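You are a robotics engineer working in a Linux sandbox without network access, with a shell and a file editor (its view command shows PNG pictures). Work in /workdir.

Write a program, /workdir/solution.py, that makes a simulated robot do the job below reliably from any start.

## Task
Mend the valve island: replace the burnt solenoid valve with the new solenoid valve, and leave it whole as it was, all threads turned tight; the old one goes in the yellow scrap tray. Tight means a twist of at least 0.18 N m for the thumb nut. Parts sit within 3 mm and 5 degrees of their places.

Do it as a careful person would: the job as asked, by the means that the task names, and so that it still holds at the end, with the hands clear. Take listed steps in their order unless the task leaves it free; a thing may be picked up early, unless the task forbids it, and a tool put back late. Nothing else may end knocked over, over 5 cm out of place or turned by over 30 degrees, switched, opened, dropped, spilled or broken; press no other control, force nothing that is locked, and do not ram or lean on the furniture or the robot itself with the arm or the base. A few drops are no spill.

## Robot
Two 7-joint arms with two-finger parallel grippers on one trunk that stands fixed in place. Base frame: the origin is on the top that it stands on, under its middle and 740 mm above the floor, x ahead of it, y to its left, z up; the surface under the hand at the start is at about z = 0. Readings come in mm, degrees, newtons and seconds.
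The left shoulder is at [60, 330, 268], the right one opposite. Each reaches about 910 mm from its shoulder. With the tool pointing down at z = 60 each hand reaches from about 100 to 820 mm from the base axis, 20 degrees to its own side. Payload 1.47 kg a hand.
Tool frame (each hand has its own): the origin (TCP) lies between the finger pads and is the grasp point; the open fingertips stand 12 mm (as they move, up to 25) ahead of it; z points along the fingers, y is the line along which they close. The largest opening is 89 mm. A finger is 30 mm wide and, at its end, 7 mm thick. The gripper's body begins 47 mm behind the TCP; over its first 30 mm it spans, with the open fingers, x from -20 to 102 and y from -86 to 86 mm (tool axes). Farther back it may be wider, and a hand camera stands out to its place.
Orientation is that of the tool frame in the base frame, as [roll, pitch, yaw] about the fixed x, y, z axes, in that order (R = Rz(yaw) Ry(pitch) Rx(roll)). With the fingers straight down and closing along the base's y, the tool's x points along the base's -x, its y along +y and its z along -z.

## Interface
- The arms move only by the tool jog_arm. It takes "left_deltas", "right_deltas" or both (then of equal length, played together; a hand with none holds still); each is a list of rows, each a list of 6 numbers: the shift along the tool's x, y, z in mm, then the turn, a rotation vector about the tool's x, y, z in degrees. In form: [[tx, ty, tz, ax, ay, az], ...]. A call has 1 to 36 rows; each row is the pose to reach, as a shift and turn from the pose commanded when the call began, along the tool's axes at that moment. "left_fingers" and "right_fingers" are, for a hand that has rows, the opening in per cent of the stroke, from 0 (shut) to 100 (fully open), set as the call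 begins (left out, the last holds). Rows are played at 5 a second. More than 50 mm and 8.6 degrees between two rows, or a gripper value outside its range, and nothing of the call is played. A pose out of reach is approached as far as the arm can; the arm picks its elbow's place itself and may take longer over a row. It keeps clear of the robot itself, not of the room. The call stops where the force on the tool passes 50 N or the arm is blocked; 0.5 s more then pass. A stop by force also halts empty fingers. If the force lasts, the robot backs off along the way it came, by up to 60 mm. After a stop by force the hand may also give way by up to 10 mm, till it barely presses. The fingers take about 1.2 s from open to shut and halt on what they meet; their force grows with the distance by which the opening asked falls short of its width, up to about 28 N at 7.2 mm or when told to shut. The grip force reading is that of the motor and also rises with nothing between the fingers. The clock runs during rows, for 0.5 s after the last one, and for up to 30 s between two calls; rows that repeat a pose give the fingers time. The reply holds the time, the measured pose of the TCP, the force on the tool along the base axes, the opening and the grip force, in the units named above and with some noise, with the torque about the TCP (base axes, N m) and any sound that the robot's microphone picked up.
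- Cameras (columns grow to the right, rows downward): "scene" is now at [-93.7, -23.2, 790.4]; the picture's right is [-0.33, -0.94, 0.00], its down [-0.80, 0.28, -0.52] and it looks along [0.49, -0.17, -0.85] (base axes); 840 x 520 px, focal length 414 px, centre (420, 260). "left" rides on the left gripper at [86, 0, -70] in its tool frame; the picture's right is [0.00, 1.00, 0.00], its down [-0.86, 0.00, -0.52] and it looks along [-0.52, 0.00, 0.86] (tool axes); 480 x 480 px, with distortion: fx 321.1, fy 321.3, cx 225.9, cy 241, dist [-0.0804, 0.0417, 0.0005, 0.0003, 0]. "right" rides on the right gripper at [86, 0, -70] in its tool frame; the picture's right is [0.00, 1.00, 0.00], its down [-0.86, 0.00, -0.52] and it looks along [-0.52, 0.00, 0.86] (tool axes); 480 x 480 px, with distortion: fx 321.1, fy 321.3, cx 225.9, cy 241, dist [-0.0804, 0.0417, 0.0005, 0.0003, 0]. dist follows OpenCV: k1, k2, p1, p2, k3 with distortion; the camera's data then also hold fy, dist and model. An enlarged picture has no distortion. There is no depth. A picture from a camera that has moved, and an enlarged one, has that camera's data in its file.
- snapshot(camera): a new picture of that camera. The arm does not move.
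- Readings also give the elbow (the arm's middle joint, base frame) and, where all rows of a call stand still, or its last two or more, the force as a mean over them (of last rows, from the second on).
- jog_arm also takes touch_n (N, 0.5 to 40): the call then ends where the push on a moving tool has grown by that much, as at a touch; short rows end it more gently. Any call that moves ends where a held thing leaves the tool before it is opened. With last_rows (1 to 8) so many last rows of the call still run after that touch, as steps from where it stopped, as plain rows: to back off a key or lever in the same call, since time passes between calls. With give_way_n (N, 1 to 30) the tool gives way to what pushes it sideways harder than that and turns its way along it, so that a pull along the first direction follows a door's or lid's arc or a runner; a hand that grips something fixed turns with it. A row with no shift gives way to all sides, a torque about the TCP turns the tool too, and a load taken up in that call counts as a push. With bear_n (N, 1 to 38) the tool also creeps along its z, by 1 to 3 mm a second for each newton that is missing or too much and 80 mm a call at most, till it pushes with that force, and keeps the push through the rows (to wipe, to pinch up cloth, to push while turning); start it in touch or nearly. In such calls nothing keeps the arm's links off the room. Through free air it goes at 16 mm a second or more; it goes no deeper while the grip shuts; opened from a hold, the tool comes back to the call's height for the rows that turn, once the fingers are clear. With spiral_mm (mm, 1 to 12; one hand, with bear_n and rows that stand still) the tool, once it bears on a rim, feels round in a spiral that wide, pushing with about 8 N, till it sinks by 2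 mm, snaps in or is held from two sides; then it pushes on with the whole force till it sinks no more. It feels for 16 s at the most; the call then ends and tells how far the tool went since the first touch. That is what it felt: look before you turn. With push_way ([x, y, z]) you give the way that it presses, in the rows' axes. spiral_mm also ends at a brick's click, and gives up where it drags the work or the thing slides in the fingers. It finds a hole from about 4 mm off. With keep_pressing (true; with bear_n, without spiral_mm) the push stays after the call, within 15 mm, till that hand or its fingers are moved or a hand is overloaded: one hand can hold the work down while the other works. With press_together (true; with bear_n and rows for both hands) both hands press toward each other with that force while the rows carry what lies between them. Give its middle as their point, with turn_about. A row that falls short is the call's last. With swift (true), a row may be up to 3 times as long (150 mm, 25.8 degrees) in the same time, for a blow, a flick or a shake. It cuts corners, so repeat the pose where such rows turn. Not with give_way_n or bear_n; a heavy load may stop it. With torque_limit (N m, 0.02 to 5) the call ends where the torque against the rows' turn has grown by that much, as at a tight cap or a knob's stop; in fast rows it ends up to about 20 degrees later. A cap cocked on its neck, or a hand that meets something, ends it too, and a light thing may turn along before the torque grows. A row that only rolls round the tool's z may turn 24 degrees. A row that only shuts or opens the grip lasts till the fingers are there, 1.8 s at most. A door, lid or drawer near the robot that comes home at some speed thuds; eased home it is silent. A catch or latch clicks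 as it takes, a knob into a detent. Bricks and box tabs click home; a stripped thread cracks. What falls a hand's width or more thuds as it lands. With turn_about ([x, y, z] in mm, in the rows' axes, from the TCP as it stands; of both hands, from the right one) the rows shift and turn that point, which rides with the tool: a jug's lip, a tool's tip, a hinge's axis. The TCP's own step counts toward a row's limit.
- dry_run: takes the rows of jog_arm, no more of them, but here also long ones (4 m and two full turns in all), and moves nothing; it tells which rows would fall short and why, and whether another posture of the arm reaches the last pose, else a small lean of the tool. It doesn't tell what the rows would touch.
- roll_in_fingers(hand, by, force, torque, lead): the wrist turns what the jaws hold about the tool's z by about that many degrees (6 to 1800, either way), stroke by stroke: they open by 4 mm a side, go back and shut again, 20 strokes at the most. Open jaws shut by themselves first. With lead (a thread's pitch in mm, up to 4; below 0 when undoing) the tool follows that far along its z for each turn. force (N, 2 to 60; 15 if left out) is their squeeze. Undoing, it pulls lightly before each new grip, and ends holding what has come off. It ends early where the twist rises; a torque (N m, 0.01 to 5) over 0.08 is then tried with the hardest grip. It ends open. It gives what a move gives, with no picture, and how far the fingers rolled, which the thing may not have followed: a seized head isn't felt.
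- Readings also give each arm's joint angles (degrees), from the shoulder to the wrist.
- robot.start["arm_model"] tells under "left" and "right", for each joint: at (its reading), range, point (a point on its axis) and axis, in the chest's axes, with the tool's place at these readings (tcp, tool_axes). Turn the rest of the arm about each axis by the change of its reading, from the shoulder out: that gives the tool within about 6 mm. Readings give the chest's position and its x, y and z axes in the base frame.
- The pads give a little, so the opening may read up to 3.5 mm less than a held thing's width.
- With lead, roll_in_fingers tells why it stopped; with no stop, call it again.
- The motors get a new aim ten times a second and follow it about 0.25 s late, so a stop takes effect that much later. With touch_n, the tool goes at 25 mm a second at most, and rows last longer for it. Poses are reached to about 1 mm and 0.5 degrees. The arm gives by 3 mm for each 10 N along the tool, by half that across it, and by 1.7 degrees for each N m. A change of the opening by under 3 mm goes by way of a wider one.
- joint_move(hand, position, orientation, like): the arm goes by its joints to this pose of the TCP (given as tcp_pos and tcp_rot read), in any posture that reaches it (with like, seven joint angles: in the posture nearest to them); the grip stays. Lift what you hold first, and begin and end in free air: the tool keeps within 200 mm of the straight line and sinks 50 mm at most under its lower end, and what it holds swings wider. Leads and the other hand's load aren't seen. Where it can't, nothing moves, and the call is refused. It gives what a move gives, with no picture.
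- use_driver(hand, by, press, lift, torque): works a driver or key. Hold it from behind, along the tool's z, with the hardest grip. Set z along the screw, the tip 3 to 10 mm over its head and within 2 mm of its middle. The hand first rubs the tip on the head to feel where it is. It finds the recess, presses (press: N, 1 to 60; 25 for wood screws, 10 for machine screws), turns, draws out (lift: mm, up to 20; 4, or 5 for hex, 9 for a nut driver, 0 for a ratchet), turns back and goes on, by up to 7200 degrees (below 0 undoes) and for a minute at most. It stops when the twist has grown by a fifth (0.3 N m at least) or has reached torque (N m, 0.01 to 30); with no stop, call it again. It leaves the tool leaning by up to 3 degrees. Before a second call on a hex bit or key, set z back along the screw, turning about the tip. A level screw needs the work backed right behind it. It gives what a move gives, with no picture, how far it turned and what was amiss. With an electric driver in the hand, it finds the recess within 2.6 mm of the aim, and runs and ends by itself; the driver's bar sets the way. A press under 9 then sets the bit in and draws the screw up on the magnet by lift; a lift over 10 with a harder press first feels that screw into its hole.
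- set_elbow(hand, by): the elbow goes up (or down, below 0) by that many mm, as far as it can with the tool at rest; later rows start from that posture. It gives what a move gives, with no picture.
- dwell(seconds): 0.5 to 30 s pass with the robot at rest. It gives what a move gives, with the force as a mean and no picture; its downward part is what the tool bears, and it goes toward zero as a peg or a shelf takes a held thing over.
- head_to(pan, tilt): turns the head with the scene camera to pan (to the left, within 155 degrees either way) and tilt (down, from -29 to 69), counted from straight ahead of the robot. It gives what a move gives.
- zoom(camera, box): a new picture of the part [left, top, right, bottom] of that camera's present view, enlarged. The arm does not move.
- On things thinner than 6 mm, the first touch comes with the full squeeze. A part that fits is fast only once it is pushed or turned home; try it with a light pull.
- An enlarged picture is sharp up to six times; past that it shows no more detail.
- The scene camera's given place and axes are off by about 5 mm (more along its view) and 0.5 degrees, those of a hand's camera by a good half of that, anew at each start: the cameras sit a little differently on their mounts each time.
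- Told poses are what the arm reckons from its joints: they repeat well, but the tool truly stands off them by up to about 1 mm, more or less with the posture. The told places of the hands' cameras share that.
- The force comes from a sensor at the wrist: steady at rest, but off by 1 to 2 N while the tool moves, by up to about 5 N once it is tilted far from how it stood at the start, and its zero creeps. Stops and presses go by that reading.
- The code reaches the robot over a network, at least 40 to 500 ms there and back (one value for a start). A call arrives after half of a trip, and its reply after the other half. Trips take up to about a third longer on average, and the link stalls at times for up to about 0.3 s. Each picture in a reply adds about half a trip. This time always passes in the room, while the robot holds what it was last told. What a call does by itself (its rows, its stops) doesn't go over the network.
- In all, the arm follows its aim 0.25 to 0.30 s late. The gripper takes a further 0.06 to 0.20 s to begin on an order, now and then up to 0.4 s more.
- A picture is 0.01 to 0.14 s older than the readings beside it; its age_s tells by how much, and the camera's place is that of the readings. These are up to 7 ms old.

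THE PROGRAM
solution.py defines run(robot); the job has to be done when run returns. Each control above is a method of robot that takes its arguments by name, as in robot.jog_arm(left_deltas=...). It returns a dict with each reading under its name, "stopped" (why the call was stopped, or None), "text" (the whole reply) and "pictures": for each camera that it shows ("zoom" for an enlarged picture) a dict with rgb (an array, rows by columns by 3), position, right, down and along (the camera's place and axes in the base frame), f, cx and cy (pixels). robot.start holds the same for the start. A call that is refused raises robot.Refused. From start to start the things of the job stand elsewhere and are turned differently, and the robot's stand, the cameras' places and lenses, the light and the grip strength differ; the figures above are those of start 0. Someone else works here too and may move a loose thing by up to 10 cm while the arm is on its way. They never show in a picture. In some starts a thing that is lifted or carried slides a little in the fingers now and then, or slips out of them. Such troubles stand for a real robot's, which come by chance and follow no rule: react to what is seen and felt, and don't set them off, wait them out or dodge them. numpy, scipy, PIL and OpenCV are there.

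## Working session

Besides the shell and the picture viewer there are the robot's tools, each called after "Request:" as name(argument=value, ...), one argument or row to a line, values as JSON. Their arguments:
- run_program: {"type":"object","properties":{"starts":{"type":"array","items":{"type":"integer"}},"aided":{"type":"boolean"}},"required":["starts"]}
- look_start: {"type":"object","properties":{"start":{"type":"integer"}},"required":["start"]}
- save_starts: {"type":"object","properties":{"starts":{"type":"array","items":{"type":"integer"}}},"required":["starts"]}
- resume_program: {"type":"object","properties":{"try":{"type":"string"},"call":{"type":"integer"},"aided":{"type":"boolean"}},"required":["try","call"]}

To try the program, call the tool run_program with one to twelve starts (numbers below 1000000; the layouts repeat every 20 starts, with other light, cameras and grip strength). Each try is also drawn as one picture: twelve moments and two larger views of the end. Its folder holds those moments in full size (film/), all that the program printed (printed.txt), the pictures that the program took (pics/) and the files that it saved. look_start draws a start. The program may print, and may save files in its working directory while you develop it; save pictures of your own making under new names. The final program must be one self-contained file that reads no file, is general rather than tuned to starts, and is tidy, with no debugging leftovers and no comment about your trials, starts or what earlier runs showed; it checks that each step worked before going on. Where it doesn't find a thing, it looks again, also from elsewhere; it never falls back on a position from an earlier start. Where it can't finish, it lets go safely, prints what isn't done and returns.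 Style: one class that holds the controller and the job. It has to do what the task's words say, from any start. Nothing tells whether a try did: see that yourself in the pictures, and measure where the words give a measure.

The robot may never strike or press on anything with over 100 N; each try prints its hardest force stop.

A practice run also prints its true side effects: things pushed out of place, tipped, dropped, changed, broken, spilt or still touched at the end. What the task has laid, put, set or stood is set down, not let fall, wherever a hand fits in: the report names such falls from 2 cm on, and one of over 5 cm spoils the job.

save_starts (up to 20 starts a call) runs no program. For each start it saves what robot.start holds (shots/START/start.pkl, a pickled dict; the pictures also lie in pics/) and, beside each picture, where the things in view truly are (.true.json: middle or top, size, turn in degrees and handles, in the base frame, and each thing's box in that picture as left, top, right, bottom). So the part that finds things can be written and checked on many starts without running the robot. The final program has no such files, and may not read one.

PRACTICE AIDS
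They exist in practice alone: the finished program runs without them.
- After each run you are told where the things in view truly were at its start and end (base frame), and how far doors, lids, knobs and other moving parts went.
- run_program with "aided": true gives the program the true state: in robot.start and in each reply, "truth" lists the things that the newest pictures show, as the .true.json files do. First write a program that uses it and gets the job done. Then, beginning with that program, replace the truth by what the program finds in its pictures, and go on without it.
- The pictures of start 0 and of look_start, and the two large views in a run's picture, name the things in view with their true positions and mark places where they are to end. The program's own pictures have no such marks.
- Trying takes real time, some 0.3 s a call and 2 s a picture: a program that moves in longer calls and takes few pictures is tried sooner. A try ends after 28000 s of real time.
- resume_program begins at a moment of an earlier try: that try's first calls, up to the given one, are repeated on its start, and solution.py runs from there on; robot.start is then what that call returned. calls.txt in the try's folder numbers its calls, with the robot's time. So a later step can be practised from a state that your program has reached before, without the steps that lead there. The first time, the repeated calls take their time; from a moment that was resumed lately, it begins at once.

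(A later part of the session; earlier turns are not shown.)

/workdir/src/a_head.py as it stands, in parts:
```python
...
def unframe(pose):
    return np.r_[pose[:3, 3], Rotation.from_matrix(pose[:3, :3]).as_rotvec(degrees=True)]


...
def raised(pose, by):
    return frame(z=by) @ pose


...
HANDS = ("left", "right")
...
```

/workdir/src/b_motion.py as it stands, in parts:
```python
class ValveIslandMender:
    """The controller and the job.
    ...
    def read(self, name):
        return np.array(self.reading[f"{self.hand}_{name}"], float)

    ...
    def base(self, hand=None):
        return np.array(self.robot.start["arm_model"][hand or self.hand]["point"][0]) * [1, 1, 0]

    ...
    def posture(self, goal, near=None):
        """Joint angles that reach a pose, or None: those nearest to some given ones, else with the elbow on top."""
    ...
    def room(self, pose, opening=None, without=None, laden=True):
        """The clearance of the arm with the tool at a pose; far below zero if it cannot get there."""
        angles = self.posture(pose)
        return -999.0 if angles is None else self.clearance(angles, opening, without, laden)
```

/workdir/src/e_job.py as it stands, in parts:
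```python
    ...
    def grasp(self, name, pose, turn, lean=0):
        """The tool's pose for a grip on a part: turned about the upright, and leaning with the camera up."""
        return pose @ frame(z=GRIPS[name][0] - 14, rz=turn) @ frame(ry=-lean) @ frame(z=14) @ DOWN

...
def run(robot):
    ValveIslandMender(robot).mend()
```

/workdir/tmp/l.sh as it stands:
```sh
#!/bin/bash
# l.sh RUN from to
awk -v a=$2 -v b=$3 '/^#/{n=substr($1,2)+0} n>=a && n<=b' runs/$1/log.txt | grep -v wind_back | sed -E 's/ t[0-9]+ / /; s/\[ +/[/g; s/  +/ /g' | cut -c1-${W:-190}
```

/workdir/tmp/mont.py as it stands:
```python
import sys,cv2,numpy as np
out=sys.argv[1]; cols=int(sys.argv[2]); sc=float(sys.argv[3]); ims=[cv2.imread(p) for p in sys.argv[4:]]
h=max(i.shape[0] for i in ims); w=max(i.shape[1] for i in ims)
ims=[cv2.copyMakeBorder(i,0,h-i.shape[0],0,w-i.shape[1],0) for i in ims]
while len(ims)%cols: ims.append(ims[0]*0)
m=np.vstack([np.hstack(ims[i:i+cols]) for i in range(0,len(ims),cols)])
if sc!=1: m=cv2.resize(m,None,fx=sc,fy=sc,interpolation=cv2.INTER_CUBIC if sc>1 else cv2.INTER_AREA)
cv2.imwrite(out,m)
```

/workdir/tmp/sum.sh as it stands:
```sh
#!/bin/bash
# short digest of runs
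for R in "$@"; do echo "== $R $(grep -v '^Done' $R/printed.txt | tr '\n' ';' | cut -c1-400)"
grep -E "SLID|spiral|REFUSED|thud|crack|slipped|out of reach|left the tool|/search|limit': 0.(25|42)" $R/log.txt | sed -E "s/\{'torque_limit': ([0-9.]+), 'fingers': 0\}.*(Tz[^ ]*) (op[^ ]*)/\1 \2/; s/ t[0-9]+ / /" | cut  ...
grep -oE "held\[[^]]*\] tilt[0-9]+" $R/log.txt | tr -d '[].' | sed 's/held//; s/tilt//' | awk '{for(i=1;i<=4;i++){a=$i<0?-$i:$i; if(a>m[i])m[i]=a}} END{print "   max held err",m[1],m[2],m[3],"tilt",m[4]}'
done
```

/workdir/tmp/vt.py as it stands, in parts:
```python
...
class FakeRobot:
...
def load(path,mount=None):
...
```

Request:
run_program(
  starts=[9,18,13,2,7,12,3,6],
  aided=true,
)

```text
start 9: the program ran to its end; ended at 275 s after 144 calls; force stops 0; side effects: none; picture: runs/020_start9/film.png
truly, at the start (base frame, mm): clamp bar middle [274.0, -108.0, 69.0], turned -45.0 degrees; solenoid valve middle [238.0, -54.0, 50.0], turned -45.0 degrees; solenoid valve middle [260.0, -76.0, 50.0], turned -45.0 degrees; solenoid valve middle [283.0, -99.0, 50.0], turned -45.0 degrees; new solenoid valve middle [35.0, 177.0, 25.0], turned 70.0 degrees; solenoid valve middle [328.0, -144.0, 50.0], turned -45.0 degrees; thumb nut middle [195.0, -28.0, 72.0], turned -45.0 degrees; thumb nut middle [354.0, -187.0, 72.0], turned -45.0 degrees; contact bridge middle [295.0, -87.0, 78.0], turned -45.0 degrees; burnt solenoid valve middle [305.0, -122.0, 50.0], turned -45.0 degrees; yellow scrap tray top [502.0, -304.0, 4.0], turned -45.0 degrees; leaflet middle [468.0, 69.0, 133.0], turned -41.0 degrees; scrap tray middle [502.0, -304.0, 15.0], turned -45.0 degrees
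truly, at the end (base frame, mm): clamp bar middle [296.0, -312.0, 11.0], turned -45.0 degrees; solenoid valve middle [238.0, -54.0, 50.0], turned -45.0 degrees; solenoid valve middle [260.0, -76.0, 50.0], turned -45.0 degrees; solenoid valve middle [283.0, -99.0, 50.0], turned -45.0 degrees; new solenoid valve middle [35.0, 177.0, 25.0], turned 70.0 degrees; solenoid valve middle [328.0, -144.0, 50.0], turned -45.0 degrees; thumb nut middle [147.0, 34.0, 8.0], turned -112.0 degrees; thumb nut middle [409.0, -242.0, 8.0], turned 113.0 degrees; contact bridge middle [182.0, -129.0, 14.0], turned -45.0 degrees; burnt solenoid valve middle [502.0, -304.0, 29.0], turned 135.0 degrees; yellow scrap tray top [502.0, -304.0, 4.0], turned -45.0 degrees; scrap tray middle [502.0, -304.0, 15.0], turned -45.0 degrees
Done: look round
Done: take the contact bridge off
Done: take the nut at A off
Done: take the nut at E off
Done: take the clamp bar off
Done: find the burnt valve
Done: put the burnt valve in the tray
Stopped: the arm cannot go there (it found no way there; nothing moved). Not done: plug the new valve in; lay the clamp bar on; tighten the nut at A; tighten the nut at E; plug the contact bridge on.

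start 18: the program ran to its end; ended at 591 s after 275 calls; force stops 0; side effects: none; picture: runs/020_start18/film.png
truly, at the start (base frame, mm): clamp bar middle [310.0, -143.0, 69.0], turned -45.0 degrees; solenoid valve middle [273.0, -89.0, 50.0], turned -45.0 degrees; solenoid valve middle [296.0, -112.0, 50.0], turned -45.0 degrees; solenoid valve middle [318.0, -134.0, 50.0], turned -45.0 degrees; new solenoid valve middle [128.0, 185.0, 25.0], turned -113.0 degrees; solenoid valve middle [363.0, -180.0, 50.0], turned -45.0 degrees; thumb nut middle [231.0, -64.0, 72.0], turned -45.0 degrees; thumb nut middle [389.0, -222.0, 72.0], turned -45.0 degrees; contact bridge middle [330.0, -122.0, 78.0], turned -45.0 degrees; burnt solenoid valve middle [341.0, -157.0, 50.0], turned -45.0 degrees; yellow scrap tray top [537.0, -340.0, 4.0], turned -45.0 degrees; scrap tray middle [537.0, -340.0, 15.0], turned -45.0 degrees; leaflet middle [498.0, 52.0, 133.0], turned -50.0 degrees; valve holder middle [134.0, 64.0, 8.0], turned -45.0 degrees
truly, at the end (base frame, mm): clamp bar middle [309.0, -142.0, 69.0], turned -45.0 degrees; solenoid valve middle [273.0, -89.0, 50.0], turned -45.0 degrees; solenoid valve middle [296.0, -112.0, 50.0], turned -45.0 degrees; solenoid valve middle [318.0, -134.0, 50.0], turned -45.0 degrees; new solenoid valve middle [341.0, -157.0, 50.0], turned -45.0 degrees; solenoid valve middle [363.0, -180.0, 50.0], turned -45.0 degrees; thumb nut middle [231.0, -64.0, 72.0], turned -69.0 degrees; thumb nut middle [389.0, -222.0, 72.0], turned -20.0 degrees; contact bridge middle [330.0, -122.0, 79.0], turned -45.0 degrees; burnt solenoid valve middle [538.0, -339.0, 29.0], turned 135.0 degrees; yellow scrap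 tray top [537.0, -340.0, 4.0], turned -45.0 degrees; leaflet middle [498.0, 52.0, 133.0], turned -50.0 degrees; valve holder middle [134.0, 64.0, 8.0], turned -45.0 degrees; scrap tray middle [537.0, -340.0, 15.0], turned -45.0 degrees
Done: look round
Done: take the contact bridge off
Done: take the nut at A off
Done: take the nut at E off
Done: take the clamp bar off
Done: find the burnt valve
Done: put the burnt valve in the tray
Done: plug the new valve in
Done: lay the clamp bar on
Done: tighten the nut at A
Done: tighten the nut at E
Done: plug the contact bridge on

start 13: the program ran to its end; ended at 366 s after 166 calls; force stops 0; side effects: none; picture: runs/020_start13/film.png
truly, at the start (base frame, mm): clamp bar middle [345.0, -178.0, 69.0], turned -45.0 degrees; solenoid valve middle [308.0, -125.0, 50.0], turned -45.0 degrees; solenoid valve middle [331.0, -147.0, 50.0], turned -45.0 degrees; solenoid valve middle [354.0, -170.0, 50.0], turned -45.0 degrees; new solenoid valve middle [245.0, -219.0, 25.0], turned 150.0 degrees; solenoid valve middle [399.0, -215.0, 50.0], turned -45.0 degrees; thumb nut middle [266.0, -99.0, 72.0], turned -45.0 degrees; thumb nut middle [424.0, -257.0, 72.0], turned -45.0 degrees; contact bridge middle [366.0, -158.0, 78.0], turned -45.0 degrees; burnt solenoid valve middle [376.0, -192.0, 50.0], turned -45.0 degrees; yellow scrap tray top [573.0, -375.0, 4.0], turned -45.0 degrees; leaflet middle [463.0, 75.0, 133.0], turned -49.0 degrees; valve holder middle [170.0, 28.0, 8.0], turned -45.0 degrees; scrap tray middle [573.0, -375.0, 15.0], turned -45.0 degrees
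truly, at the end (base frame, mm): clamp bar middle [296.0, -397.0, 11.0], turned -45.0 degrees; solenoid valve middle [308.0, -125.0, 50.0], turned -45.0 degrees; solenoid valve middle [331.0, -147.0, 50.0], turned -45.0 degrees; solenoid valve middle [354.0, -170.0, 50.0], turned -45.0 degrees; new solenoid valve middle [245.0, -219.0, 25.0], turned 150.0 degrees; solenoid valve middle [399.0, -215.0, 50.0], turned -45.0 degrees; thumb nut middle [218.0, -36.0, 8.0], turned -77.0 degrees; thumb nut middle [480.0, -313.0, 8.0], turned -119.0 degrees; contact bridge middle [367.0, -340.0, 14.0], turned -45.0 degrees; burnt solenoid valve middle [677.0, -482.0, 25.0], turned -45.0 degrees; yellow scrap tray top [573.0, -375.0, 4.0], turned -45.0 degrees; scrap tray middle [573.0, -375.0, 15.0], turned -45.0 degrees
Done: look round
Done: take the contact bridge off
Done: take the nut at A off
Done: take the nut at E off
Done: take the clamp bar off
Done: find the burnt valve
Stopped: the burnt valve cannot be set down. Not done: put the burnt valve in the tray; plug the new valve in; lay the clamp bar on; tighten the nut at A; tighten the nut at E; plug the contact bridge on.
the burnt valve cannot be set down

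start 2: the program ran to its end; ended at 607 s after 282 calls; force stops 0; side effects: none; picture: runs/020_start2/film.png
truly, at the start (base frame, mm): clamp bar middle [274.0, -108.0, 69.0], turned -45.0 degrees; solenoid valve middle [238.0, -54.0, 50.0], turned -45.0 degrees; solenoid valve middle [260.0, -76.0, 50.0], turned -45.0 degrees; solenoid valve middle [283.0, -99.0, 50.0], turned -45.0 degrees; new solenoid valve middle [259.0, 80.0, 25.0], turned -108.0 degrees; solenoid valve middle [328.0, -144.0, 50.0], turned -45.0 degrees; thumb nut middle [195.0, -28.0, 72.0], turned -45.0 degrees; thumb nut middle [354.0, -187.0, 72.0], turned -45.0 degrees; contact bridge middle [295.0, -87.0, 78.0], turned -45.0 degrees; burnt solenoid valve middle [305.0, -122.0, 50.0], turned -45.0 degrees; yellow scrap tray top [502.0, -304.0, 4.0], turned -45.0 degrees; leaflet middle [490.0, 61.0, 133.0], turned -43.0 degrees; scrap tray middle [502.0, -304.0, 15.0], turned -45.0 degrees; valve holder middle [99.0, 99.0, 8.0], turned -45.0 degrees
truly, at the end (base frame, mm): clamp bar middle [275.0, -107.0, 69.0], turned -45.0 degrees; solenoid valve middle [238.0, -54.0, 50.0], turned -45.0 degrees; solenoid valve middle [260.0, -76.0, 50.0], turned -45.0 degrees; solenoid valve middle [283.0, -99.0, 50.0], turned -45.0 degrees; new solenoid valve middle [306.0, -122.0, 50.0], turned -45.0 degrees; solenoid valve middle [328.0, -144.0, 50.0], turned -45.0 degrees; thumb nut middle [195.0, -28.0, 72.0], turned -67.0 degrees; thumb nut middle [354.0, -187.0, 72.0], turned -64.0 degrees; contact bridge middle [295.0, -87.0, 78.0], turned -45.0 degrees; burnt solenoid valve middle [504.0, -305.0, 29.0], turned 135.0 degrees; yellow scrap tray top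 [502.0, -304.0, 4.0], turned -45.0 degrees; leaflet middle [490.0, 61.0, 133.0], turned -43.0 degrees; valve holder middle [99.0, 99.0, 8.0], turned -45.0 degrees; scrap tray middle [502.0, -304.0, 15.0], turned -45.0 degrees
Done: look round
Done: take the contact bridge off
Done: take the nut at A off
Done: take the nut at E off
Done: take the clamp bar off
Done: find the burnt valve
Done: put the burnt valve in the tray
Done: plug the new valve in
Done: lay the clamp bar on
Done: tighten the nut at A
Done: tighten the nut at E
Done: plug the contact bridge on

start 7: the program ran to its end; ended at 295 s after 152 calls; force stops 0; side effects: none; picture: runs/020_start7/film.png
truly, at the start (base frame, mm): clamp bar middle [368.0, -220.0, 69.0], turned -90.0 degrees; solenoid valve middle [380.0, -156.0, 50.0], turned -90.0 degrees; solenoid valve middle [380.0, -188.0, 50.0], turned -90.0 degrees; solenoid valve middle [380.0, -220.0, 50.0], turned -90.0 degrees; new solenoid valve middle [277.0, -83.0, 25.0], turned -32.0 degrees; solenoid valve middle [380.0, -284.0, 50.0], turned -90.0 degrees; thumb nut middle [368.0, -108.0, 72.0], turned -90.0 degrees; thumb nut middle [368.0, -332.0, 72.0], turned -90.0 degrees; contact bridge middle [397.0, -220.0, 78.0], turned -90.0 degrees; burnt solenoid valve middle [380.0, -252.0, 50.0], turned -90.0 degrees; yellow scrap tray top [390.0, -520.0, 4.0], turned -90.0 degrees; valve holder middle [390.0, 50.0, 8.0], turned -90.0 degrees; leaflet middle [629.0, -117.0, 133.0], turned -98.0 degrees; scrap tray middle [390.0, -520.0, 15.0], turned -90.0 degrees
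truly, at the end (base frame, mm): clamp bar middle [368.0, -220.0, 69.0], turned -90.0 degrees; solenoid valve middle [380.0, -156.0, 50.0], turned -90.0 degrees; solenoid valve middle [380.0, -188.0, 50.0], turned -90.0 degrees; solenoid valve middle [380.0, -220.0, 50.0], turned -90.0 degrees; new solenoid valve middle [277.0, -83.0, 25.0], turned -32.0 degrees; solenoid valve middle [380.0, -284.0, 50.0], turned -90.0 degrees; thumb nut middle [367.0, -30.0, 8.0], turned -39.0 degrees; thumb nut middle [369.0, -411.0, 8.0], turned 74.0 degrees; contact bridge middle [289.0, -270.0, 14.0], turned -90.0 degrees; burnt solenoid valve middle [380.0, -252.0, 50.0], turned -90.0 degrees; yellow scrap tray top [390.0, -520.0, 4.0], turned -90.0 degrees
Done: look round
Done: take the contact bridge off
Done: take the nut at A off
the nut at E slipped out of the fingers
Done: take the nut at E off
the bar slipped out of the fingers
Stopped: the bar is nowhere to be seen. Not done: take the clamp bar off; find the burnt valve; put the burnt valve in the tray; plug the new valve in; lay the clamp bar on; tighten the nut at A; tighten the nut at E; plug the contact bridge on.

start 12: the program ran to its end; ended at 558 s after 275 calls; force stops 0; side effects: none; picture: runs/020_start12/film.png
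truly, at the start (base frame, mm): clamp bar middle [317.0, 150.0, 69.0], turned -135.0 degrees; solenoid valve middle [370.0, 187.0, 50.0], turned -135.0 degrees; solenoid valve middle [348.0, 164.0, 50.0], turned -135.0 degrees; solenoid valve middle [325.0, 142.0, 50.0], turned -135.0 degrees; new solenoid valve middle [420.0, 329.0, 25.0], turned -49.0 degrees; solenoid valve middle [280.0, 96.0, 50.0], turned -135.0 degrees; thumb nut middle [396.0, 229.0, 72.0], turned -135.0 degrees; thumb nut middle [238.0, 71.0, 72.0], turned -135.0 degrees; contact bridge middle [337.0, 130.0, 78.0], turned -135.0 degrees; burnt solenoid valve middle [303.0, 119.0, 50.0], turned -135.0 degrees; yellow scrap tray top [120.0, -78.0, 4.0], turned -135.0 degrees; leaflet middle [564.0, 69.0, 133.0], turned -123.0 degrees; valve holder middle [523.0, 325.0, 8.0], turned -135.0 degrees; scrap tray middle [120.0, -78.0, 15.0], turned -135.0 degrees
truly, at the end (base frame, mm): clamp bar middle [317.0, 149.0, 69.0], turned -135.0 degrees; solenoid valve middle [370.0, 187.0, 50.0], turned -135.0 degrees; solenoid valve middle [348.0, 164.0, 50.0], turned -135.0 degrees; solenoid valve middle [325.0, 142.0, 50.0], turned -135.0 degrees; new solenoid valve middle [303.0, 119.0, 50.0], turned -135.0 degrees; solenoid valve middle [280.0, 96.0, 50.0], turned -135.0 degrees; thumb nut middle [396.0, 229.0, 72.0], turned -108.0 degrees; thumb nut middle [238.0, 71.0, 72.0], turned -152.0 degrees; contact bridge middle [337.0, 130.0, 78.0], turned -135.0 degrees; burnt solenoid valve middle [119.0, -76.0, 29.0], turned 105.0 degrees; yellow scrap tray top [120.0, -78.0, 4.0], turned -135.0 degrees; leaflet middle [564.0, 69.0, 133.0], turned -123.0 degrees; valve holder middle [523.0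, 325.0, 8.0], turned -135.0 degrees; scrap tray middle [120.0, -78.0, 15.0], turned -135.0 degrees
Done: look round
Done: take the contact bridge off
Done: take the nut at A off
Done: take the nut at E off
Done: take the clamp bar off
Done: find the burnt valve
Done: put the burnt valve in the tray
Done: plug the new valve in
Done: lay the clamp bar on
Done: tighten the nut at A
Done: tighten the nut at E
Done: plug the contact bridge on

start 3: the program ran to its end; ended at 636 s after 291 calls; force stops 0; side effects: none; picture: runs/020_start3/film.png
truly, at the start (base frame, mm): clamp bar middle [345.0, -108.0, 69.0], turned -45.0 degrees; solenoid valve middle [308.0, -54.0, 50.0], turned -45.0 degrees; solenoid valve middle [331.0, -76.0, 50.0], turned -45.0 degrees; solenoid valve middle [354.0, -99.0, 50.0], turned -45.0 degrees; new solenoid valve middle [266.0, -138.0, 25.0], turned -43.0 degrees; solenoid valve middle [399.0, -144.0, 50.0], turned -45.0 degrees; thumb nut middle [266.0, -28.0, 72.0], turned -45.0 degrees; thumb nut middle [424.0, -187.0, 72.0], turned -45.0 degrees; contact bridge middle [366.0, -87.0, 78.0], turned -45.0 degrees; burnt solenoid valve middle [376.0, -122.0, 50.0], turned -45.0 degrees; yellow scrap tray top [573.0, -304.0, 4.0], turned -45.0 degrees; leaflet middle [593.0, 10.0, 133.0], turned -43.0 degrees; scrap tray middle [573.0, -304.0, 15.0], turned -45.0 degrees; valve holder middle [170.0, 99.0, 8.0], turned -45.0 degrees
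truly, at the end (base frame, mm): clamp bar middle [346.0, -107.0, 69.0], turned -45.0 degrees; solenoid valve middle [308.0, -54.0, 50.0], turned -45.0 degrees; solenoid valve middle [331.0, -76.0, 50.0], turned -45.0 degrees; solenoid valve middle [354.0, -99.0, 50.0], turned -45.0 degrees; new solenoid valve middle [376.0, -122.0, 50.0], turned -45.0 degrees; solenoid valve middle [399.0, -144.0, 50.0], turned -45.0 degrees; thumb nut middle [266.0, -28.0, 72.0], turned -63.0 degrees; thumb nut middle [424.0, -187.0, 72.0], turned -66.0 degrees; contact bridge middle [366.0, -87.0, 79.0], turned -45.0 degrees; burnt solenoid valve middle [573.0, -304.0, 29.0], turned 135.0 degrees; yellow scrap tray top [573.0, -304.0, 4.0], turned -45.0 degrees; leaflet middle [593.0, 10.0, 133.0], turned -43.0 degrees; valve holder middle [170.0, 99.0, 8.0], turned -45.0 degrees; scrap tray middle [573.0, -304.0, 15.0], turned -45.0 degrees
Done: look round
Done: take the contact bridge off
Done: take the nut at A off
Done: take the nut at E off
Done: take the clamp bar off
Done: find the burnt valve
Done: put the burnt valve in the tray
Done: plug the new valve in
Done: lay the clamp bar on
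Done: tighten the nut at A
Done: tighten the nut at E
Done: plug the contact bridge on

start 6: the program ran to its end; ended at 651 s after 277 calls; force stops 0; side effects: none; picture: runs/020_start6/film.png
truly, at the start (base frame, mm): clamp bar middle [345.0, -108.0, 69.0], turned -45.0 degrees; solenoid valve middle [308.0, -54.0, 50.0], turned -45.0 degrees; solenoid valve middle [331.0, -76.0, 50.0], turned -45.0 degrees; solenoid valve middle [354.0, -99.0, 50.0], turned -45.0 degrees; new solenoid valve middle [267.0, -149.0, 25.0], turned 14.0 degrees; solenoid valve middle [399.0, -144.0, 50.0], turned -45.0 degrees; thumb nut middle [266.0, -28.0, 72.0], turned -45.0 degrees; thumb nut middle [424.0, -187.0, 72.0], turned -45.0 degrees; contact bridge middle [366.0, -87.0, 78.0], turned -45.0 degrees; burnt solenoid valve middle [376.0, -122.0, 50.0], turned -45.0 degrees; yellow scrap tray top [573.0, -304.0, 4.0], turned -45.0 degrees; leaflet middle [533.0, 40.0, 133.0], turned -46.0 degrees; valve holder middle [170.0, 99.0, 8.0], turned -45.0 degrees; scrap tray middle [573.0, -304.0, 15.0], turned -45.0 degrees
truly, at the end (base frame, mm): clamp bar middle [346.0, -107.0, 69.0], turned -45.0 degrees; solenoid valve middle [308.0, -54.0, 50.0], turned -45.0 degrees; solenoid valve middle [331.0, -76.0, 50.0], turned -45.0 degrees; solenoid valve middle [354.0, -99.0, 50.0], turned -45.0 degrees; new solenoid valve middle [376.0, -122.0, 50.0], turned -45.0 degrees; solenoid valve middle [399.0, -144.0, 50.0], turned -45.0 degrees; thumb nut middle [266.0, -28.0, 72.0], turned -63.0 degrees; thumb nut middle [424.0, -187.0, 72.0], turned -66.0 degrees; contact bridge middle [366.0, -87.0, 79.0], turned -45.0 degrees; burnt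 solenoid valve middle [575.0, -304.0, 29.0], turned 135.0 degrees; yellow scrap tray top [573.0, -304.0, 4.0], turned -45.0 degrees; leaflet middle [533.0, 40.0, 133.0], turned -46.0 degrees; valve holder middle [170.0, 99.0, 8.0], turned -45.0 degrees; scrap tray middle [573.0, -304.0, 15.0], turned -45.0 degrees
Done: look round
Done: take the contact bridge off
Done: take the nut at A off
Done: take the nut at E off
Done: take the clamp bar off
Done: find the burnt valve
Done: put the burnt valve in the tray
Done: plug the new valve in
Done: lay the clamp bar on
Done: tighten the nut at A
Done: tighten the nut at E
Done: plug the contact bridge on
```

```bash
cd /workdir; W=130 tmp/sum.sh runs/020_* | grep -v "twist r 0.25"
```

```text
== runs/020_start12 
     regard burnt valve SLID [ 1.1   0.    1.7   0.    0.55 -0.  ]
#213 screw_on/twist l 0.25 Tz-0.17 STOP8 torque  yaw [-99.0] grip 27.8
#215 screw_on/twist l 0.42 Tz0.0 STOP13 torque  yaw [-108.0] grip 28.0
#251 screw_on/twist l 0.25 Tz-0.21 STOP10 torque  yaw [-143.0] grip 27.9
#253 screw_on/twist l 0.42 Tz-0.06 STOP14 torque  yaw [-152.0] grip 27.6
   max held err 2 1 3 tilt 1
== runs/020_start13 Stopped: the burnt valve cannot be set down. Not done: put the burnt valve in the tray; plug the new valve in; lay the clamp bar on; tighten the nut at A; tighten the nut at E; plug the contact bridge on.;the burnt valve cannot be set down;
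     regard burnt valve SLID [ 7.42  0.   -5.27  0.    3.44  0.  ]
   max held err 10 1 6 tilt 4
== runs/020_start18 
#216 screw_on/twist r 0.42 Tz-0.02 STOP9 torque  yaw [-69.0] grip 27.8
#254 screw_on/twist r 0.42 Tz-0.03 STOP17 torque  yaw [-20.0] grip 28.2
   max held err 2 1 1 tilt 1
== runs/020_start2 
     regard burnt valve SLID [ 1.23  0.   -0.7  -0.    0.59  0.  ]
#223 screw_on/twist r 0.42 Tz-0.05 STOP11 torque  yaw [-67.0] grip 28.2
#260 screw_on/twist r 0.42 Tz0.0 STOP12 torque  yaw [-64.0] grip 28.0
     regard bridge SLID [ 0.04  0.    1.65  0.   -0.    0.  ]
   max held err 2 1 2 tilt 
== runs/020_start3 
#231 screw_on/twist r 0.42 Tz-0.05 STOP6 torque  yaw [-63.0] grip 28.1
#269 screw_on/twist r 0.42 Tz-0.06 STOP16 torque  yaw [-66.0] grip 27.8
   max held err 1 1 1 tilt 
== runs/020_start6 
     regard burnt valve SLID [ 0.33  0.   -0.01  0.    1.24 -0.  ]
#215 screw_on/twist r 0.42 Tz-0.09 STOP6 torque  yaw [-63.0] grip 28.1
#255 screw_on/twist r 0.42 Tz-0.02 STOP16 torque  yaw [-66.0] grip 28.0
   max held err 1 1 1 tilt 1
== runs/020_start7 the nut at E slipped out of the fingers;the bar slipped out of the fingers;Stopped: the bar is nowhere to be seen. Not done: take the clamp bar off; find the burnt valve; put the burnt valve in the tray; plug the new valve in; lay the clamp bar on; tighten the nut at A; tighten the nut at E; plug the contact bridge on.;
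#29 survey/search/recognise/look scene [0, 0, 840, 520]
#30 survey/search/recognise/look scene [431, 215, 521, 305]
     regard nut at E SLID [-0.4   0.   -2.07 -0.    0.75  0.  ]
#109 put_aside/set_down/move r  [190.1   1.6  53.4] h0.2 t0.2 F[ 0.1 -0.5 -0.1] Tz-0.02 op0.0 held[ 0. -1. 22.] tilt0 stopped in r
   max held err 1 1 32 tilt 
== runs/020_start9 Stopped: the arm cannot go there (it found no way there; nothing moved). Not done: plug the new valve in; lay the clamp bar on; tighten the nut at A; tighten the nut at E; plug the contact bridge on.;
#142 pick/travel/swing joint_move REFUSED it found no way there; nothing moved
   max held err 1 1 1 tilt 
```

```bash
cd /workdir; W=230 tmp/l.sh 020_start7 104 128
```

```text
#104 unscrew/hold/sight/look right [152, 229, 298, 375]
 free nut at A 0.80 d[-0.4 0. -0.3 0. 0.7 0. ] at [112.3 0.4 88.5] h-134.5 t0.5 err[0.1 0.1 -0. ]
 free nut at A 0.81 d[-1.2 0. -0.9 0. 1.8 0. ] at [112.8 0.9 87.9] h-134.5 t1.7 err[0.5 0.6 -0.6]
 hold nut at E grip[-0. 0. 33.] slide 0.08
#105 unscrew/move r [112.5 0.1 133.9] h-134.5 t0.2 F[0.4 -0.5 -0.9] Tz-0.03 op24.5 held[0. 0. -1.] tilt0 
#106 put_aside/set_down/travel/swing r [189.9 2. 95.1] h0.1 t0.2 F[0.3 -0.4 -0.3] Tz-0.02 op24.5 held[0. -0. -0.] tilt0 
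#107 put_aside/set_down/travel/move r [190.1 1.4 53.1] h0.2 t0.2 F[0.1 -0.6 -0.1] Tz0.0 op23.8 held[0. -1. 20.] tilt0 
#108 put_aside/set_down/regard/sight/look right [152, 229, 298, 375]
 free nut at A 0.15 d[-0.4 -0. 1.7 -0. -0. -0. ] at [189.7 1.5 21.8] h0.2 t0.2 err[-0.4 -0.8 21.3]
 free nut at A 0.21 d[-0.2 -0. 2.4 0. -11.6 0. ] at [189.9 1.5 22.5] h0.1 t11.5 err[-1.7 -0.8 21.8]
 regard nut at E SLID [-0.4 0. -2.07 -0. 0.75 0. ]
#109 put_aside/set_down/move r [190.1 1.6 53.4] h0.2 t0.2 F[0.1 -0.5 -0.1] Tz-0.02 op0.0 held[0. -1. 22.] tilt0 stopped in row 1 (right hand): the held thing left the tool; the commanded pose is now the measured one
#110 move r {'fingers': 99.56} [190.2 1.3 83.4] h0.1 t0.3 F[0.3 -0.5 -0.2] Tz-0.02 op45.4 
#111 search/viewpoints/travel/swing r [180. -37.2 227.1] h75.4 t10.2 F[0. -0.5 0.1] Tz-0.01 op88.9 
#112 search/recognise/look right [0, 0, 480, 480]
#113 search/recognise/look right [167, 93, 284, 211]
 flat nut at A 0.85 d[0.2 0.2 0. 0. 0. 3. ] at [191.1 2.5 0. ] h169.1 t0.0 err[1. 0.2 -0.5]
 flat nut at A 0.85 d[0.2 -0. 0. 0. 0. -2.9] at [191.1 2.5 0. ] h171.2 t0.0 err[1. 0.2 -0.5]
 flat nut at A 0.85 d[-0.1 -0.1 0. 0. 0. -2.8] at [191.1 2.5 -0. ] h-68.8 t0.0 err[1. 0.2 -0.5]
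 flat nut at A 0.85 d[-0.1 0.1 0. 0. 0. -2.9] at [191.1 2.5 0. ] h51.2 t0.0 err[1. 0.2 -0.5]
 flat nut at A 0.85 d[0.1 0. 0. 0. 0. -2.7] at [191.1 2.5 0. ] h141.3 t0.0 err[1. 0.2 -0.5]
 grasp nut at E ('right', 180, 0, 25, True)
#114 pick/travel/swing r [191.3 2.7 87.3] h-10.9 t0.1 F[0.4 -0.7 -0.2] Tz-0.02 op88.9 
#115 pick/look right [153, 160, 297, 304]
 flat nut at A 0.89 d[1.1 0.4 0. 0. 0. 2.9] at [189.9 2.3 0. ] h171.9 t0.0 err[-0.2 0. -0.5]
#116 pick/close_on/move r {'fingers': 44.0} [190. 2.3 88.5] h-7.8 t0.1 F[0.4 -0.4 0. ] Tz-0.01 op39.6 
#117 pick/close_on/feel r {'touch_n': 6} [190. 2.4 33. ] h-7.8 t0.1 F[0.1 -0.7 0.3] Tz-0.01 op39.6 
#118 pick/close_on/fingers r {'fingers': 0} [190. 2.4 33. ] h-7.8 t0.1 F[0.1 -0.3 0.2] Tz-0.02 op24.8 
#119 pick/close_on/hold/sight/look right [152, 229, 298, 375]
 free nut at A 0.81 d[0.3 -0. -0.1 -0. -1.5 -0. ] at [189.7 2.4 -0.1] h172.2 t1.5 err[-0.2 0.1 -0.6]
 free nut at A 0.81 d[0.9 -0. -0.6 -0. -2.9 -0. ] at [189. 2.5 -0.6] h172.2 t3.0 err[-0.7 0.1 -1.1]
 hold nut at E grip[-0.06 -0. 33. ] slide 0.13
#120 pick/move r [190. 2.2 57.9] h-7.8 t0.1 F[0.2 -0.6 -0.4] Tz-0.01 op24.8 held[0. -0. 0.] tilt0 
#121 put_aside/set_down/travel/swing r [189.6 2.2 53. ] h-0.0 t0.1 F[0.3 -0.6 -0.6] Tz-0.02 op24.8 held[1. -0. -1.] tilt0 
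#122 put_aside/set_down/regard/sight/look right [152, 229, 298, 375]
 free nut at A 0.82 d[0.7 -0. -0.7 -0. -1.1 -0. ] at [188.9 2.1 19.3] h180.0 t1.1 err[-1.1 -0.1 -1.2]
 free nut at A 0.82 d[1.5 -0. -1.3 -0. -2.4 -0. ] at [188.1 2.1 18.7] h180.0 t2.4 err[-1.7 -0.1 -1.8]
 regard nut at E still
#123 put_aside/set_down/move r [190.3 1.5 45. ] h-0.1 t0.1 F[0.3 -0.7 -0.5] Tz-0.01 op24.8 held[-0. 0. -0.] tilt0 
#124 put_aside/set_down/feel r {'touch_n': 3} [190.3 2. 33.1] h-0.0 t0.1 F[0.3 -0.7 0.5] Tz0.0 op24.8 held[1. 1. -0.] tilt0 STOP9 force 
#125 put_aside/set_down/release/fingers r {'fingers': 41.78} [190.3 2. 33. ] h-0.0 t0.1 F[0.4 -0.6 0.2] Tz0.0 op36.7 
#126 put_aside/set_down/release/move r [189.7 1.5 88.3] h-0.0 t0.1 F[0.4 -0.5 -0.1] Tz-0.01 op36.7 
STEP 4 after call 126
#127 pull_out/grip_seated/travel/move r [189.9 2.5 95.1] h-0.0 t0.1 F[0.2 -0.6 -0.1] Tz-0.01 op36.7 
#128 pull_out/grip_seated/travel/swing r [-0.2 0.2 127.5] h-179.8 t0.2 F[0.4 -0.4 0. ] Tz-0.01 op36.7 
```

```bash
cd /workdir && W=200 tmp/l.sh 020_start13 130 152; tmp/l.sh 020_start9 140 144
```

```text
#130 pull_out/grip_seated/close_on/move r {'fingers': 70.67} [31.5 11.9 99.2] h0.1 t0.1 F[-0.1 -0.4 0.2] Tz-0.02 op62.4 
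#131 pull_out/grip_seated/close_on/feel r {'touch_n': 6} [31.7 11.7 64.4] h0.1 t0.1 F[0.1 -0.5 0.2] Tz-0.02 op62.4 
#132 pull_out/grip_seated/close_on/fingers r {'fingers': 0} [31.7 11.9 64.7] h0.1 t0.1 F[0.2 -0.1 0.5] Tz-0.01 op55.9 
#133 pull_out/grip_seated/close_on/hold/sight/look right [83, 207, 343, 468]
 free burnt valve 0.47 d[-2.8 -0. -1.8 0. 0.4 0. ] at [29.2 11.9 23.1] h0.1 t0.4 err[-2.6 0.2 -2.3]
 free burnt valve 0.63 d[-10.1 -0. -4.6 0. 4.4 0. ] at [21.9 11.9 20.4] h0.1 t4.4 err[-8.2 0.2 -5. ]
 hold burnt valve grip[0.17 0. 39.7 ] slide 4.60
#134 pull_out/feel r {'touch_n': 35} [32. 11.4 85.6] h0.1 t0.1 F[-0. -0.4 -0.7] Tz-0.02 op55.9 held[0. 1. -1.] tilt0 heard: pop
#135 pull_out/move r [32. 11.3 139.9] h0.1 t0.1 F[0.1 -0.1 -0.7] Tz-0.03 op55.9 held[0. 0. -0.] tilt0 
#136 pull_out/regard/sight/look right [83, 207, 343, 468]
 free burnt valve 0.56 d[-0. -0. 0.2 0. 1. 0. ] at [32.3 11.4 100.4] h0.1 t1.0 err[0. 0.4 0. ]
 free burnt valve 0.56 d[0.1 -0. 0.4 0. 1.1 0. ] at [32.4 11.4 100.6] h0.1 t1.1 err[0.2 0.4 0.2]
 regard burnt valve SLID [7.42 0. -5.27 0. 3.44 0. ]
#137 scrap/travel/swing r [305.5 20.8 148.5] h-180.0 t3.2 F[0.1 -0.4 -0.7] Tz-0.01 op55.9 held[-9. -0. 6.] tilt3 
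#138 scrap/look right [22, 0, 424, 402]
 flat tray 0.84 d[-2.6 -1.2 0. 0. 0. -0. ] at [299.9 21.9 0. ] h-179.9 t0.0 err[-0.8 0.8 0. ]
#139 scrap/set_down/travel/swing r [307.8 21.4 58.7] h-180.0 t3.2 F[-0.2 -0.4 -0.7] Tz-0.01 op55.9 held[-9. -0. 5.] tilt3 
#140 scrap/set_down/regard/sight/look right [69, 190, 354, 475]
 free burnt valve 0.42 d[0.8 -0. 0.4 -0. 1.2 0. ] at [299. 21.4 24.2] h-180.0 t1.0 err[-10.6 0.4 4.8]
 free burnt valve 0.55 d[-8.6 -0. -3.8 0. 3.9 -0. ] at [308.3 21.4 20. ] h-180.0 t3.8 err[-2.4 0.4 0.5]
 regard burnt valve still
#141 scrap/set_down/move r [308. 21.8 51.3] h-180.0 t3.2 F[-0.1 -0.4 -0.6] Tz-0.01 op55.9 held[-9. -1. 6.] tilt3 
#142 scrap/set_down/feel r {'touch_n': 3} [308.2 22.1 43.6] h-180.0 t3.2 F[-0. -0.4 0.2] Tz-0.02 op55.9 held[-9. -1. 5.] tilt3 STOP6 force 
#143 scrap/set_down/travel/swing r [307.7 21.2 58.6] h179.9 t3.1 F[-0.6 -0.6 -0.7] Tz-0.01 op55.9 held[-9. -0. 5.] tilt3 
#144 scrap/set_down/regard/sight/look right [69, 190, 354, 475]
 free burnt valve 0.41 d[0.8 0. 0.4 -0. 1.2 0. ] at [298.8 21.2 24.2] h179.9 t0.9 err[-10.7 0.2 4.8]
 free burnt valve 0.53 d[-8.6 -0. -3.8 0. 3.9 -0. ] at [308.2 21.2 19.9] h179.9 t3.7 err[-2.5 0.1 0.4]
 regard burnt valve still
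#145 scrap/set_down/move r [307.7 22. 50.8] h-180.0 t3.2 F[-0.1 -0.3 -0.7] Tz-0.01 op55.9 held[-9. -1. 5.] tilt3 
#146 scrap/set_down/feel r {'touch_n': 3} [308. 22.1 43.6] h-180.0 t3.2 F[-0. -0.4 0.3] Tz-0.02 op55.9 held[-10. -0. 5.] tilt3 STOP7 force 
#147 scrap/set_down/travel/swing r [307.5 21.5 58.8] h-180.0 t3.1 F[0.1 -0.6 -0.7] Tz-0.02 op55.9 held[-9. -0. 5.] tilt3 
#148 scrap/set_down/regard/sight/look right [69, 190, 354, 475]
 free burnt valve 0.42 d[0.8 0. 0.4 -0. 1.2 0. ] at [298.6 21.5 24.4] h-180.0 t0.9 err[-11. 0.4 5. ]
 free burnt valve 0.54 d[-8.6 -0. -3.9 0. 3.8 -0. ] at [307.9 21.5 20. ] h-180.0 t3.6 err[-2.8 0.4 0.6]
 regard burnt valve still
#149 scrap/set_down/move r [308. 21.9 50.7] h-180.0 t3.2 F[-0. -0.4 -0.6] Tz0.0 op55.9 held[-9. -1. 5.] tilt3 
#150 scrap/set_down/feel r {'touch_n': 3} [307.9 22.2 43.6] h-180.0 t3.2 F[0.2 -0.4 0.2] Tz-0.02 op55.9 held[-10. -0. 5.] tilt3 STOP6 force 
#151 let_go/put_aside/set_down/travel/move r [307.3 21.5 95.3] h-180.0 t3.2 F[-0.2 -0.5 -0.6] Tz-0.02 op55.9 held[-10. -0. 6.] tilt3 
#152 let_go/put_aside/set_down/travel/swing r [452.6 18.9 95.2] h0.1 t3.4 F[-0.1 -0.2 -0.7] Tz-0.03 op55.9 held[-8. 1. 5.] tilt3 
#140 scrap/set_down/release/move r [300. 21.9 98.9] h-180.0 t0.1 F[0.3 0. -1. ] Tz0.0 op67.8 
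STEP 7 after call 140
 grasp new valve ('right', 90, 30, 20, False)
#141 pick/travel/move r [300.2 21.7 340.2] h-180.0 t0.1 F[0.4 -0.4 -0.9] Tz0.0 op67.8 
#142 pick/travel/swing joint_move REFUSED it found no way there; nothing moved
#143 let_go/fingers r {'fingers': 84.89} [300.2 21.7 340.1] h-180.0 t0.1 F[0.4 -0.5 -1. ] Tz0.0 op75.2 
#144 let_go r [300.2 21.7 340.1] h-180.0 t0.1 F[0.4 -0.5 -1. ] Tz0.0 op75.2 
```

```bash
cd /workdir && W=230 tmp/l.sh 020_start7 129 137; sed -n 104,110p runs/020_start7/calls.txt; python3 tmp/mont.py tmp/a.png 3 1 runs/020_start13/f133.jpg runs/020_start13/f136.jpg runs/020_start13/f140.jpg runs/020_start7/f108.jpg runs/020_start7/f132.jpg runs/020_start12/f13[0-9].jpg
```

```text
#129 pull_out/grip_seated/close_on/move r {'fingers': 21.78} [-0.1 0.2 127.4] h-179.9 t0.2 F[0.3 -0.5 -0.1] Tz-0.02 op18.7 
#130 pull_out/grip_seated/close_on/feel r {'touch_n': 6} [0. 0. 92.6] h-179.9 t0.2 F[0.1 -0.6 0.2] Tz-0.03 op18.7 
#131 pull_out/grip_seated/close_on/fingers r {'fingers': 0} [0. -0.2 92.7] h-179.9 t0.2 F[0.1 -1.3 1.2] Tz-0.02 op11.9 
#132 pull_out/grip_seated/close_on/hold/sight/look right [0, 0, 480, 480]
 free bar 0.64 d[-0.4 -0. 0.3 -0. 0.1 -0. ] at [-0.4 -0.2 58.3] h0.1 t0.1 err[-0.5 -0.2 0.3]
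 free bar 0.64 d[-0.8 -0. 0.6 -0. 0.2 -0. ] at [-0.8 -0.2 58.6] h0.1 t0.2 err[-0.9 -0.2 0.6]
 hold bar grip[0.14 0. 34.7 ] slide 0.20
#133 pull_out/feel r {'touch_n': 35} [-0.1 0.1 124.6] h-179.9 t0.2 F[0.3 -0.2 -0.2] Tz-0.02 op0.7 held[-0. -0. 32.] tilt0 
#134 move r {'fingers': 99.56} [0.1 0.3 155. ] h-179.9 t0.0 F[0.2 0.2 -0.1] Tz-0.01 op46.8 
#135 search/viewpoints/travel/swing r [13.3 -37.7 226.7] h109.6 t10.2 F[0. -0.5 -0.3] Tz-0.02 op88.6 
#136 search/recognise/look right [0, 0, 480, 480]
#137 search/recognise/look scene [0, 0, 840, 520]
104 229.2 s zoom
105 230.5 s jog_arm
106 235.2 s joint_move
107 236.4 s jog_arm
108 236.7 s zoom
109 237.9 s jog_arm
110 238.9 s jog_arm
```

View /workdir/tmp/a.png

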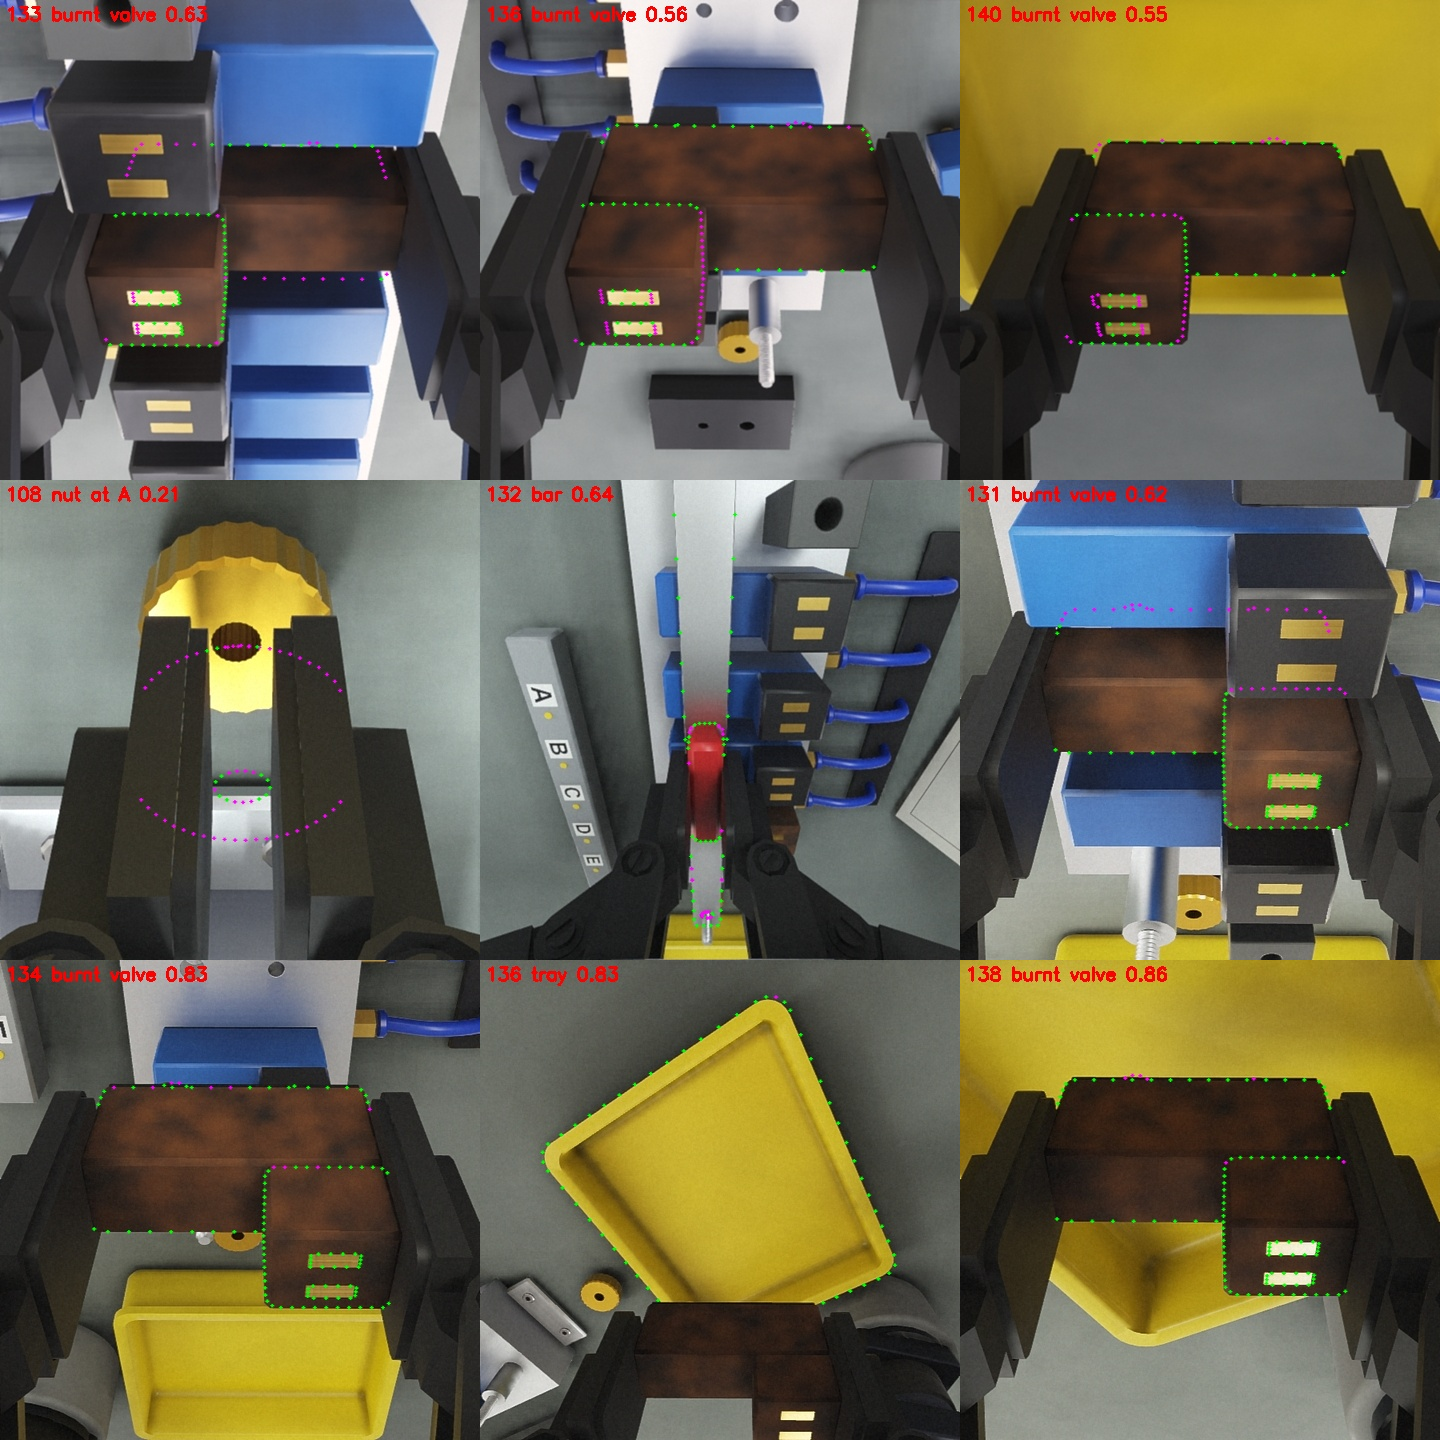

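```bash
cd /workdir && cat > tmp/st.py <<'EOF'
exec(open('/workdir/tmp/vt.py').read())
import re
def state(run,step):
    n=int(run.split('start')[1]); s=ValveIslandMender(FakeRobot(0)); st=pickle.load(open(f'/workdir/runs/{run}/state{step}.pkl','rb'))
    s.robot.start=st.pop('start'); s.__dict__.update(st); s.reading=dict(s.robot.start)
    used=s.hand
    for h in HANDS:
        s.hand=h; a=s.posture(s.aim[h],np.array(s.reading[h+'_joint angles'])) if h!=s.worker else s.posture(s.aim[h]); s.reading[h+'_joint angles']=a
    s.hand=used
    return s
EOF
cat > tmp/t11.py <<'EOF'
exec(open('/workdir/tmp/st.py').read())
s=state('020_start9',7); name='new valve'; pose=s.lies[name]; print(unframe(pose),s.base('left'),s.base('right'),s.mount['scene'][:3,3],[s.reading[h+'_joint angles'] for h in HANDS])
print(s.robot.start['arm_model']['left']['range'])
for s.hand in HANDS:
    for turn in (0,180,90,270):
        w=56 if turn in (0,180) else 20
        print(s.hand,turn,[(lean,int(s.room(s.grasp(name,pose,turn,lean),w+14,name)),int(s.room(raised(s.grasp(name,pose,turn,lean),55),89,name))) for lean in (-30,-22,-15,-8,0,8,15,30,45)])
EOF
python3 tmp/t11.py
```

```text
[ 32.85 177.01   0.     0.     0.    70.05] [ 60. 330.   0.] [  60. -330.    0.] [-105.35   -5.28  782.4 ] [array([   6.15,  -14.3 ,   13.98,   65.65,    4.35,  128.16, -157.59]), array([   3.31,    6.28,    0.  ,  132.8 ,    0.12,   40.99, -131.86])]
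[[-175.0, 175.0], [-116.0, 118.0], [-175.0, 175.0], [-3.0, 181.0], [-175.0, 175.0], [-95.0, 178.0], [-175.0, 175.0]]
left 0 [(-30, -999, -999), (-22, -999, -999), (-15, -999, -999), (-8, -999, -999), (0, -999, -999), (8, -999, -999), (15, -999, -999), (30, -999, -999), (45, -999, -999)]
left 180 [(-30, -18, -15), (-22, -3, -1), (-15, 5, 9), (-8, -999, -999), (0, -999, -999), (8, -999, -999), (15, -999, -999), (30, -999, -999), (45, -999, -999)]
left 90 [(-30, -999, -999), (-22, -999, -999), (-15, -999, -999), (-8, -999, -999), (0, -999, -999), (8, -999, -999), (15, -999, -999), (30, -999, -999), (45, -999, -999)]
left 270 [(-30, 56, 31), (-22, -999, 27), (-15, -999, -999), (-8, -999, -999), (0, -999, -999), (8, -999, -999), (15, -999, -999), (30, -999, -999), (45, -999, -999)]
right 0 [(-30, -85, -95), (-22, -90, -91), (-15, -90, -77), (-8, -63, -54), (0, -28, -28), (8, -2, -5), (15, -4, -2), (30, -18, -15), (45, -999, -62)]
right 180 [(-30, -18, -15), (-22, -3, -1), (-15, -4, -2), (-8, -999, -999), (0, -999, -999), (8, -999, -999), (15, -999, -999), (30, -999, -999), (45, -999, -999)]
right 90 [(-30, -48, -49), (-22, -34, -28), (-15, -17, -19), (-8, -23, -27), (0, -28, -28), (8, -17, -22), (15, -2, -12), (30, 41, 11), (45, 54, 9)]
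right 270 [(-30, 41, 18), (-22, 16, 1), (-15, -2, -12), (-8, -17, -22), (0, -28, -28), (8, -23, -27), (15, -17, -19), (30, -48, -49), (45, -999, -57)]
```

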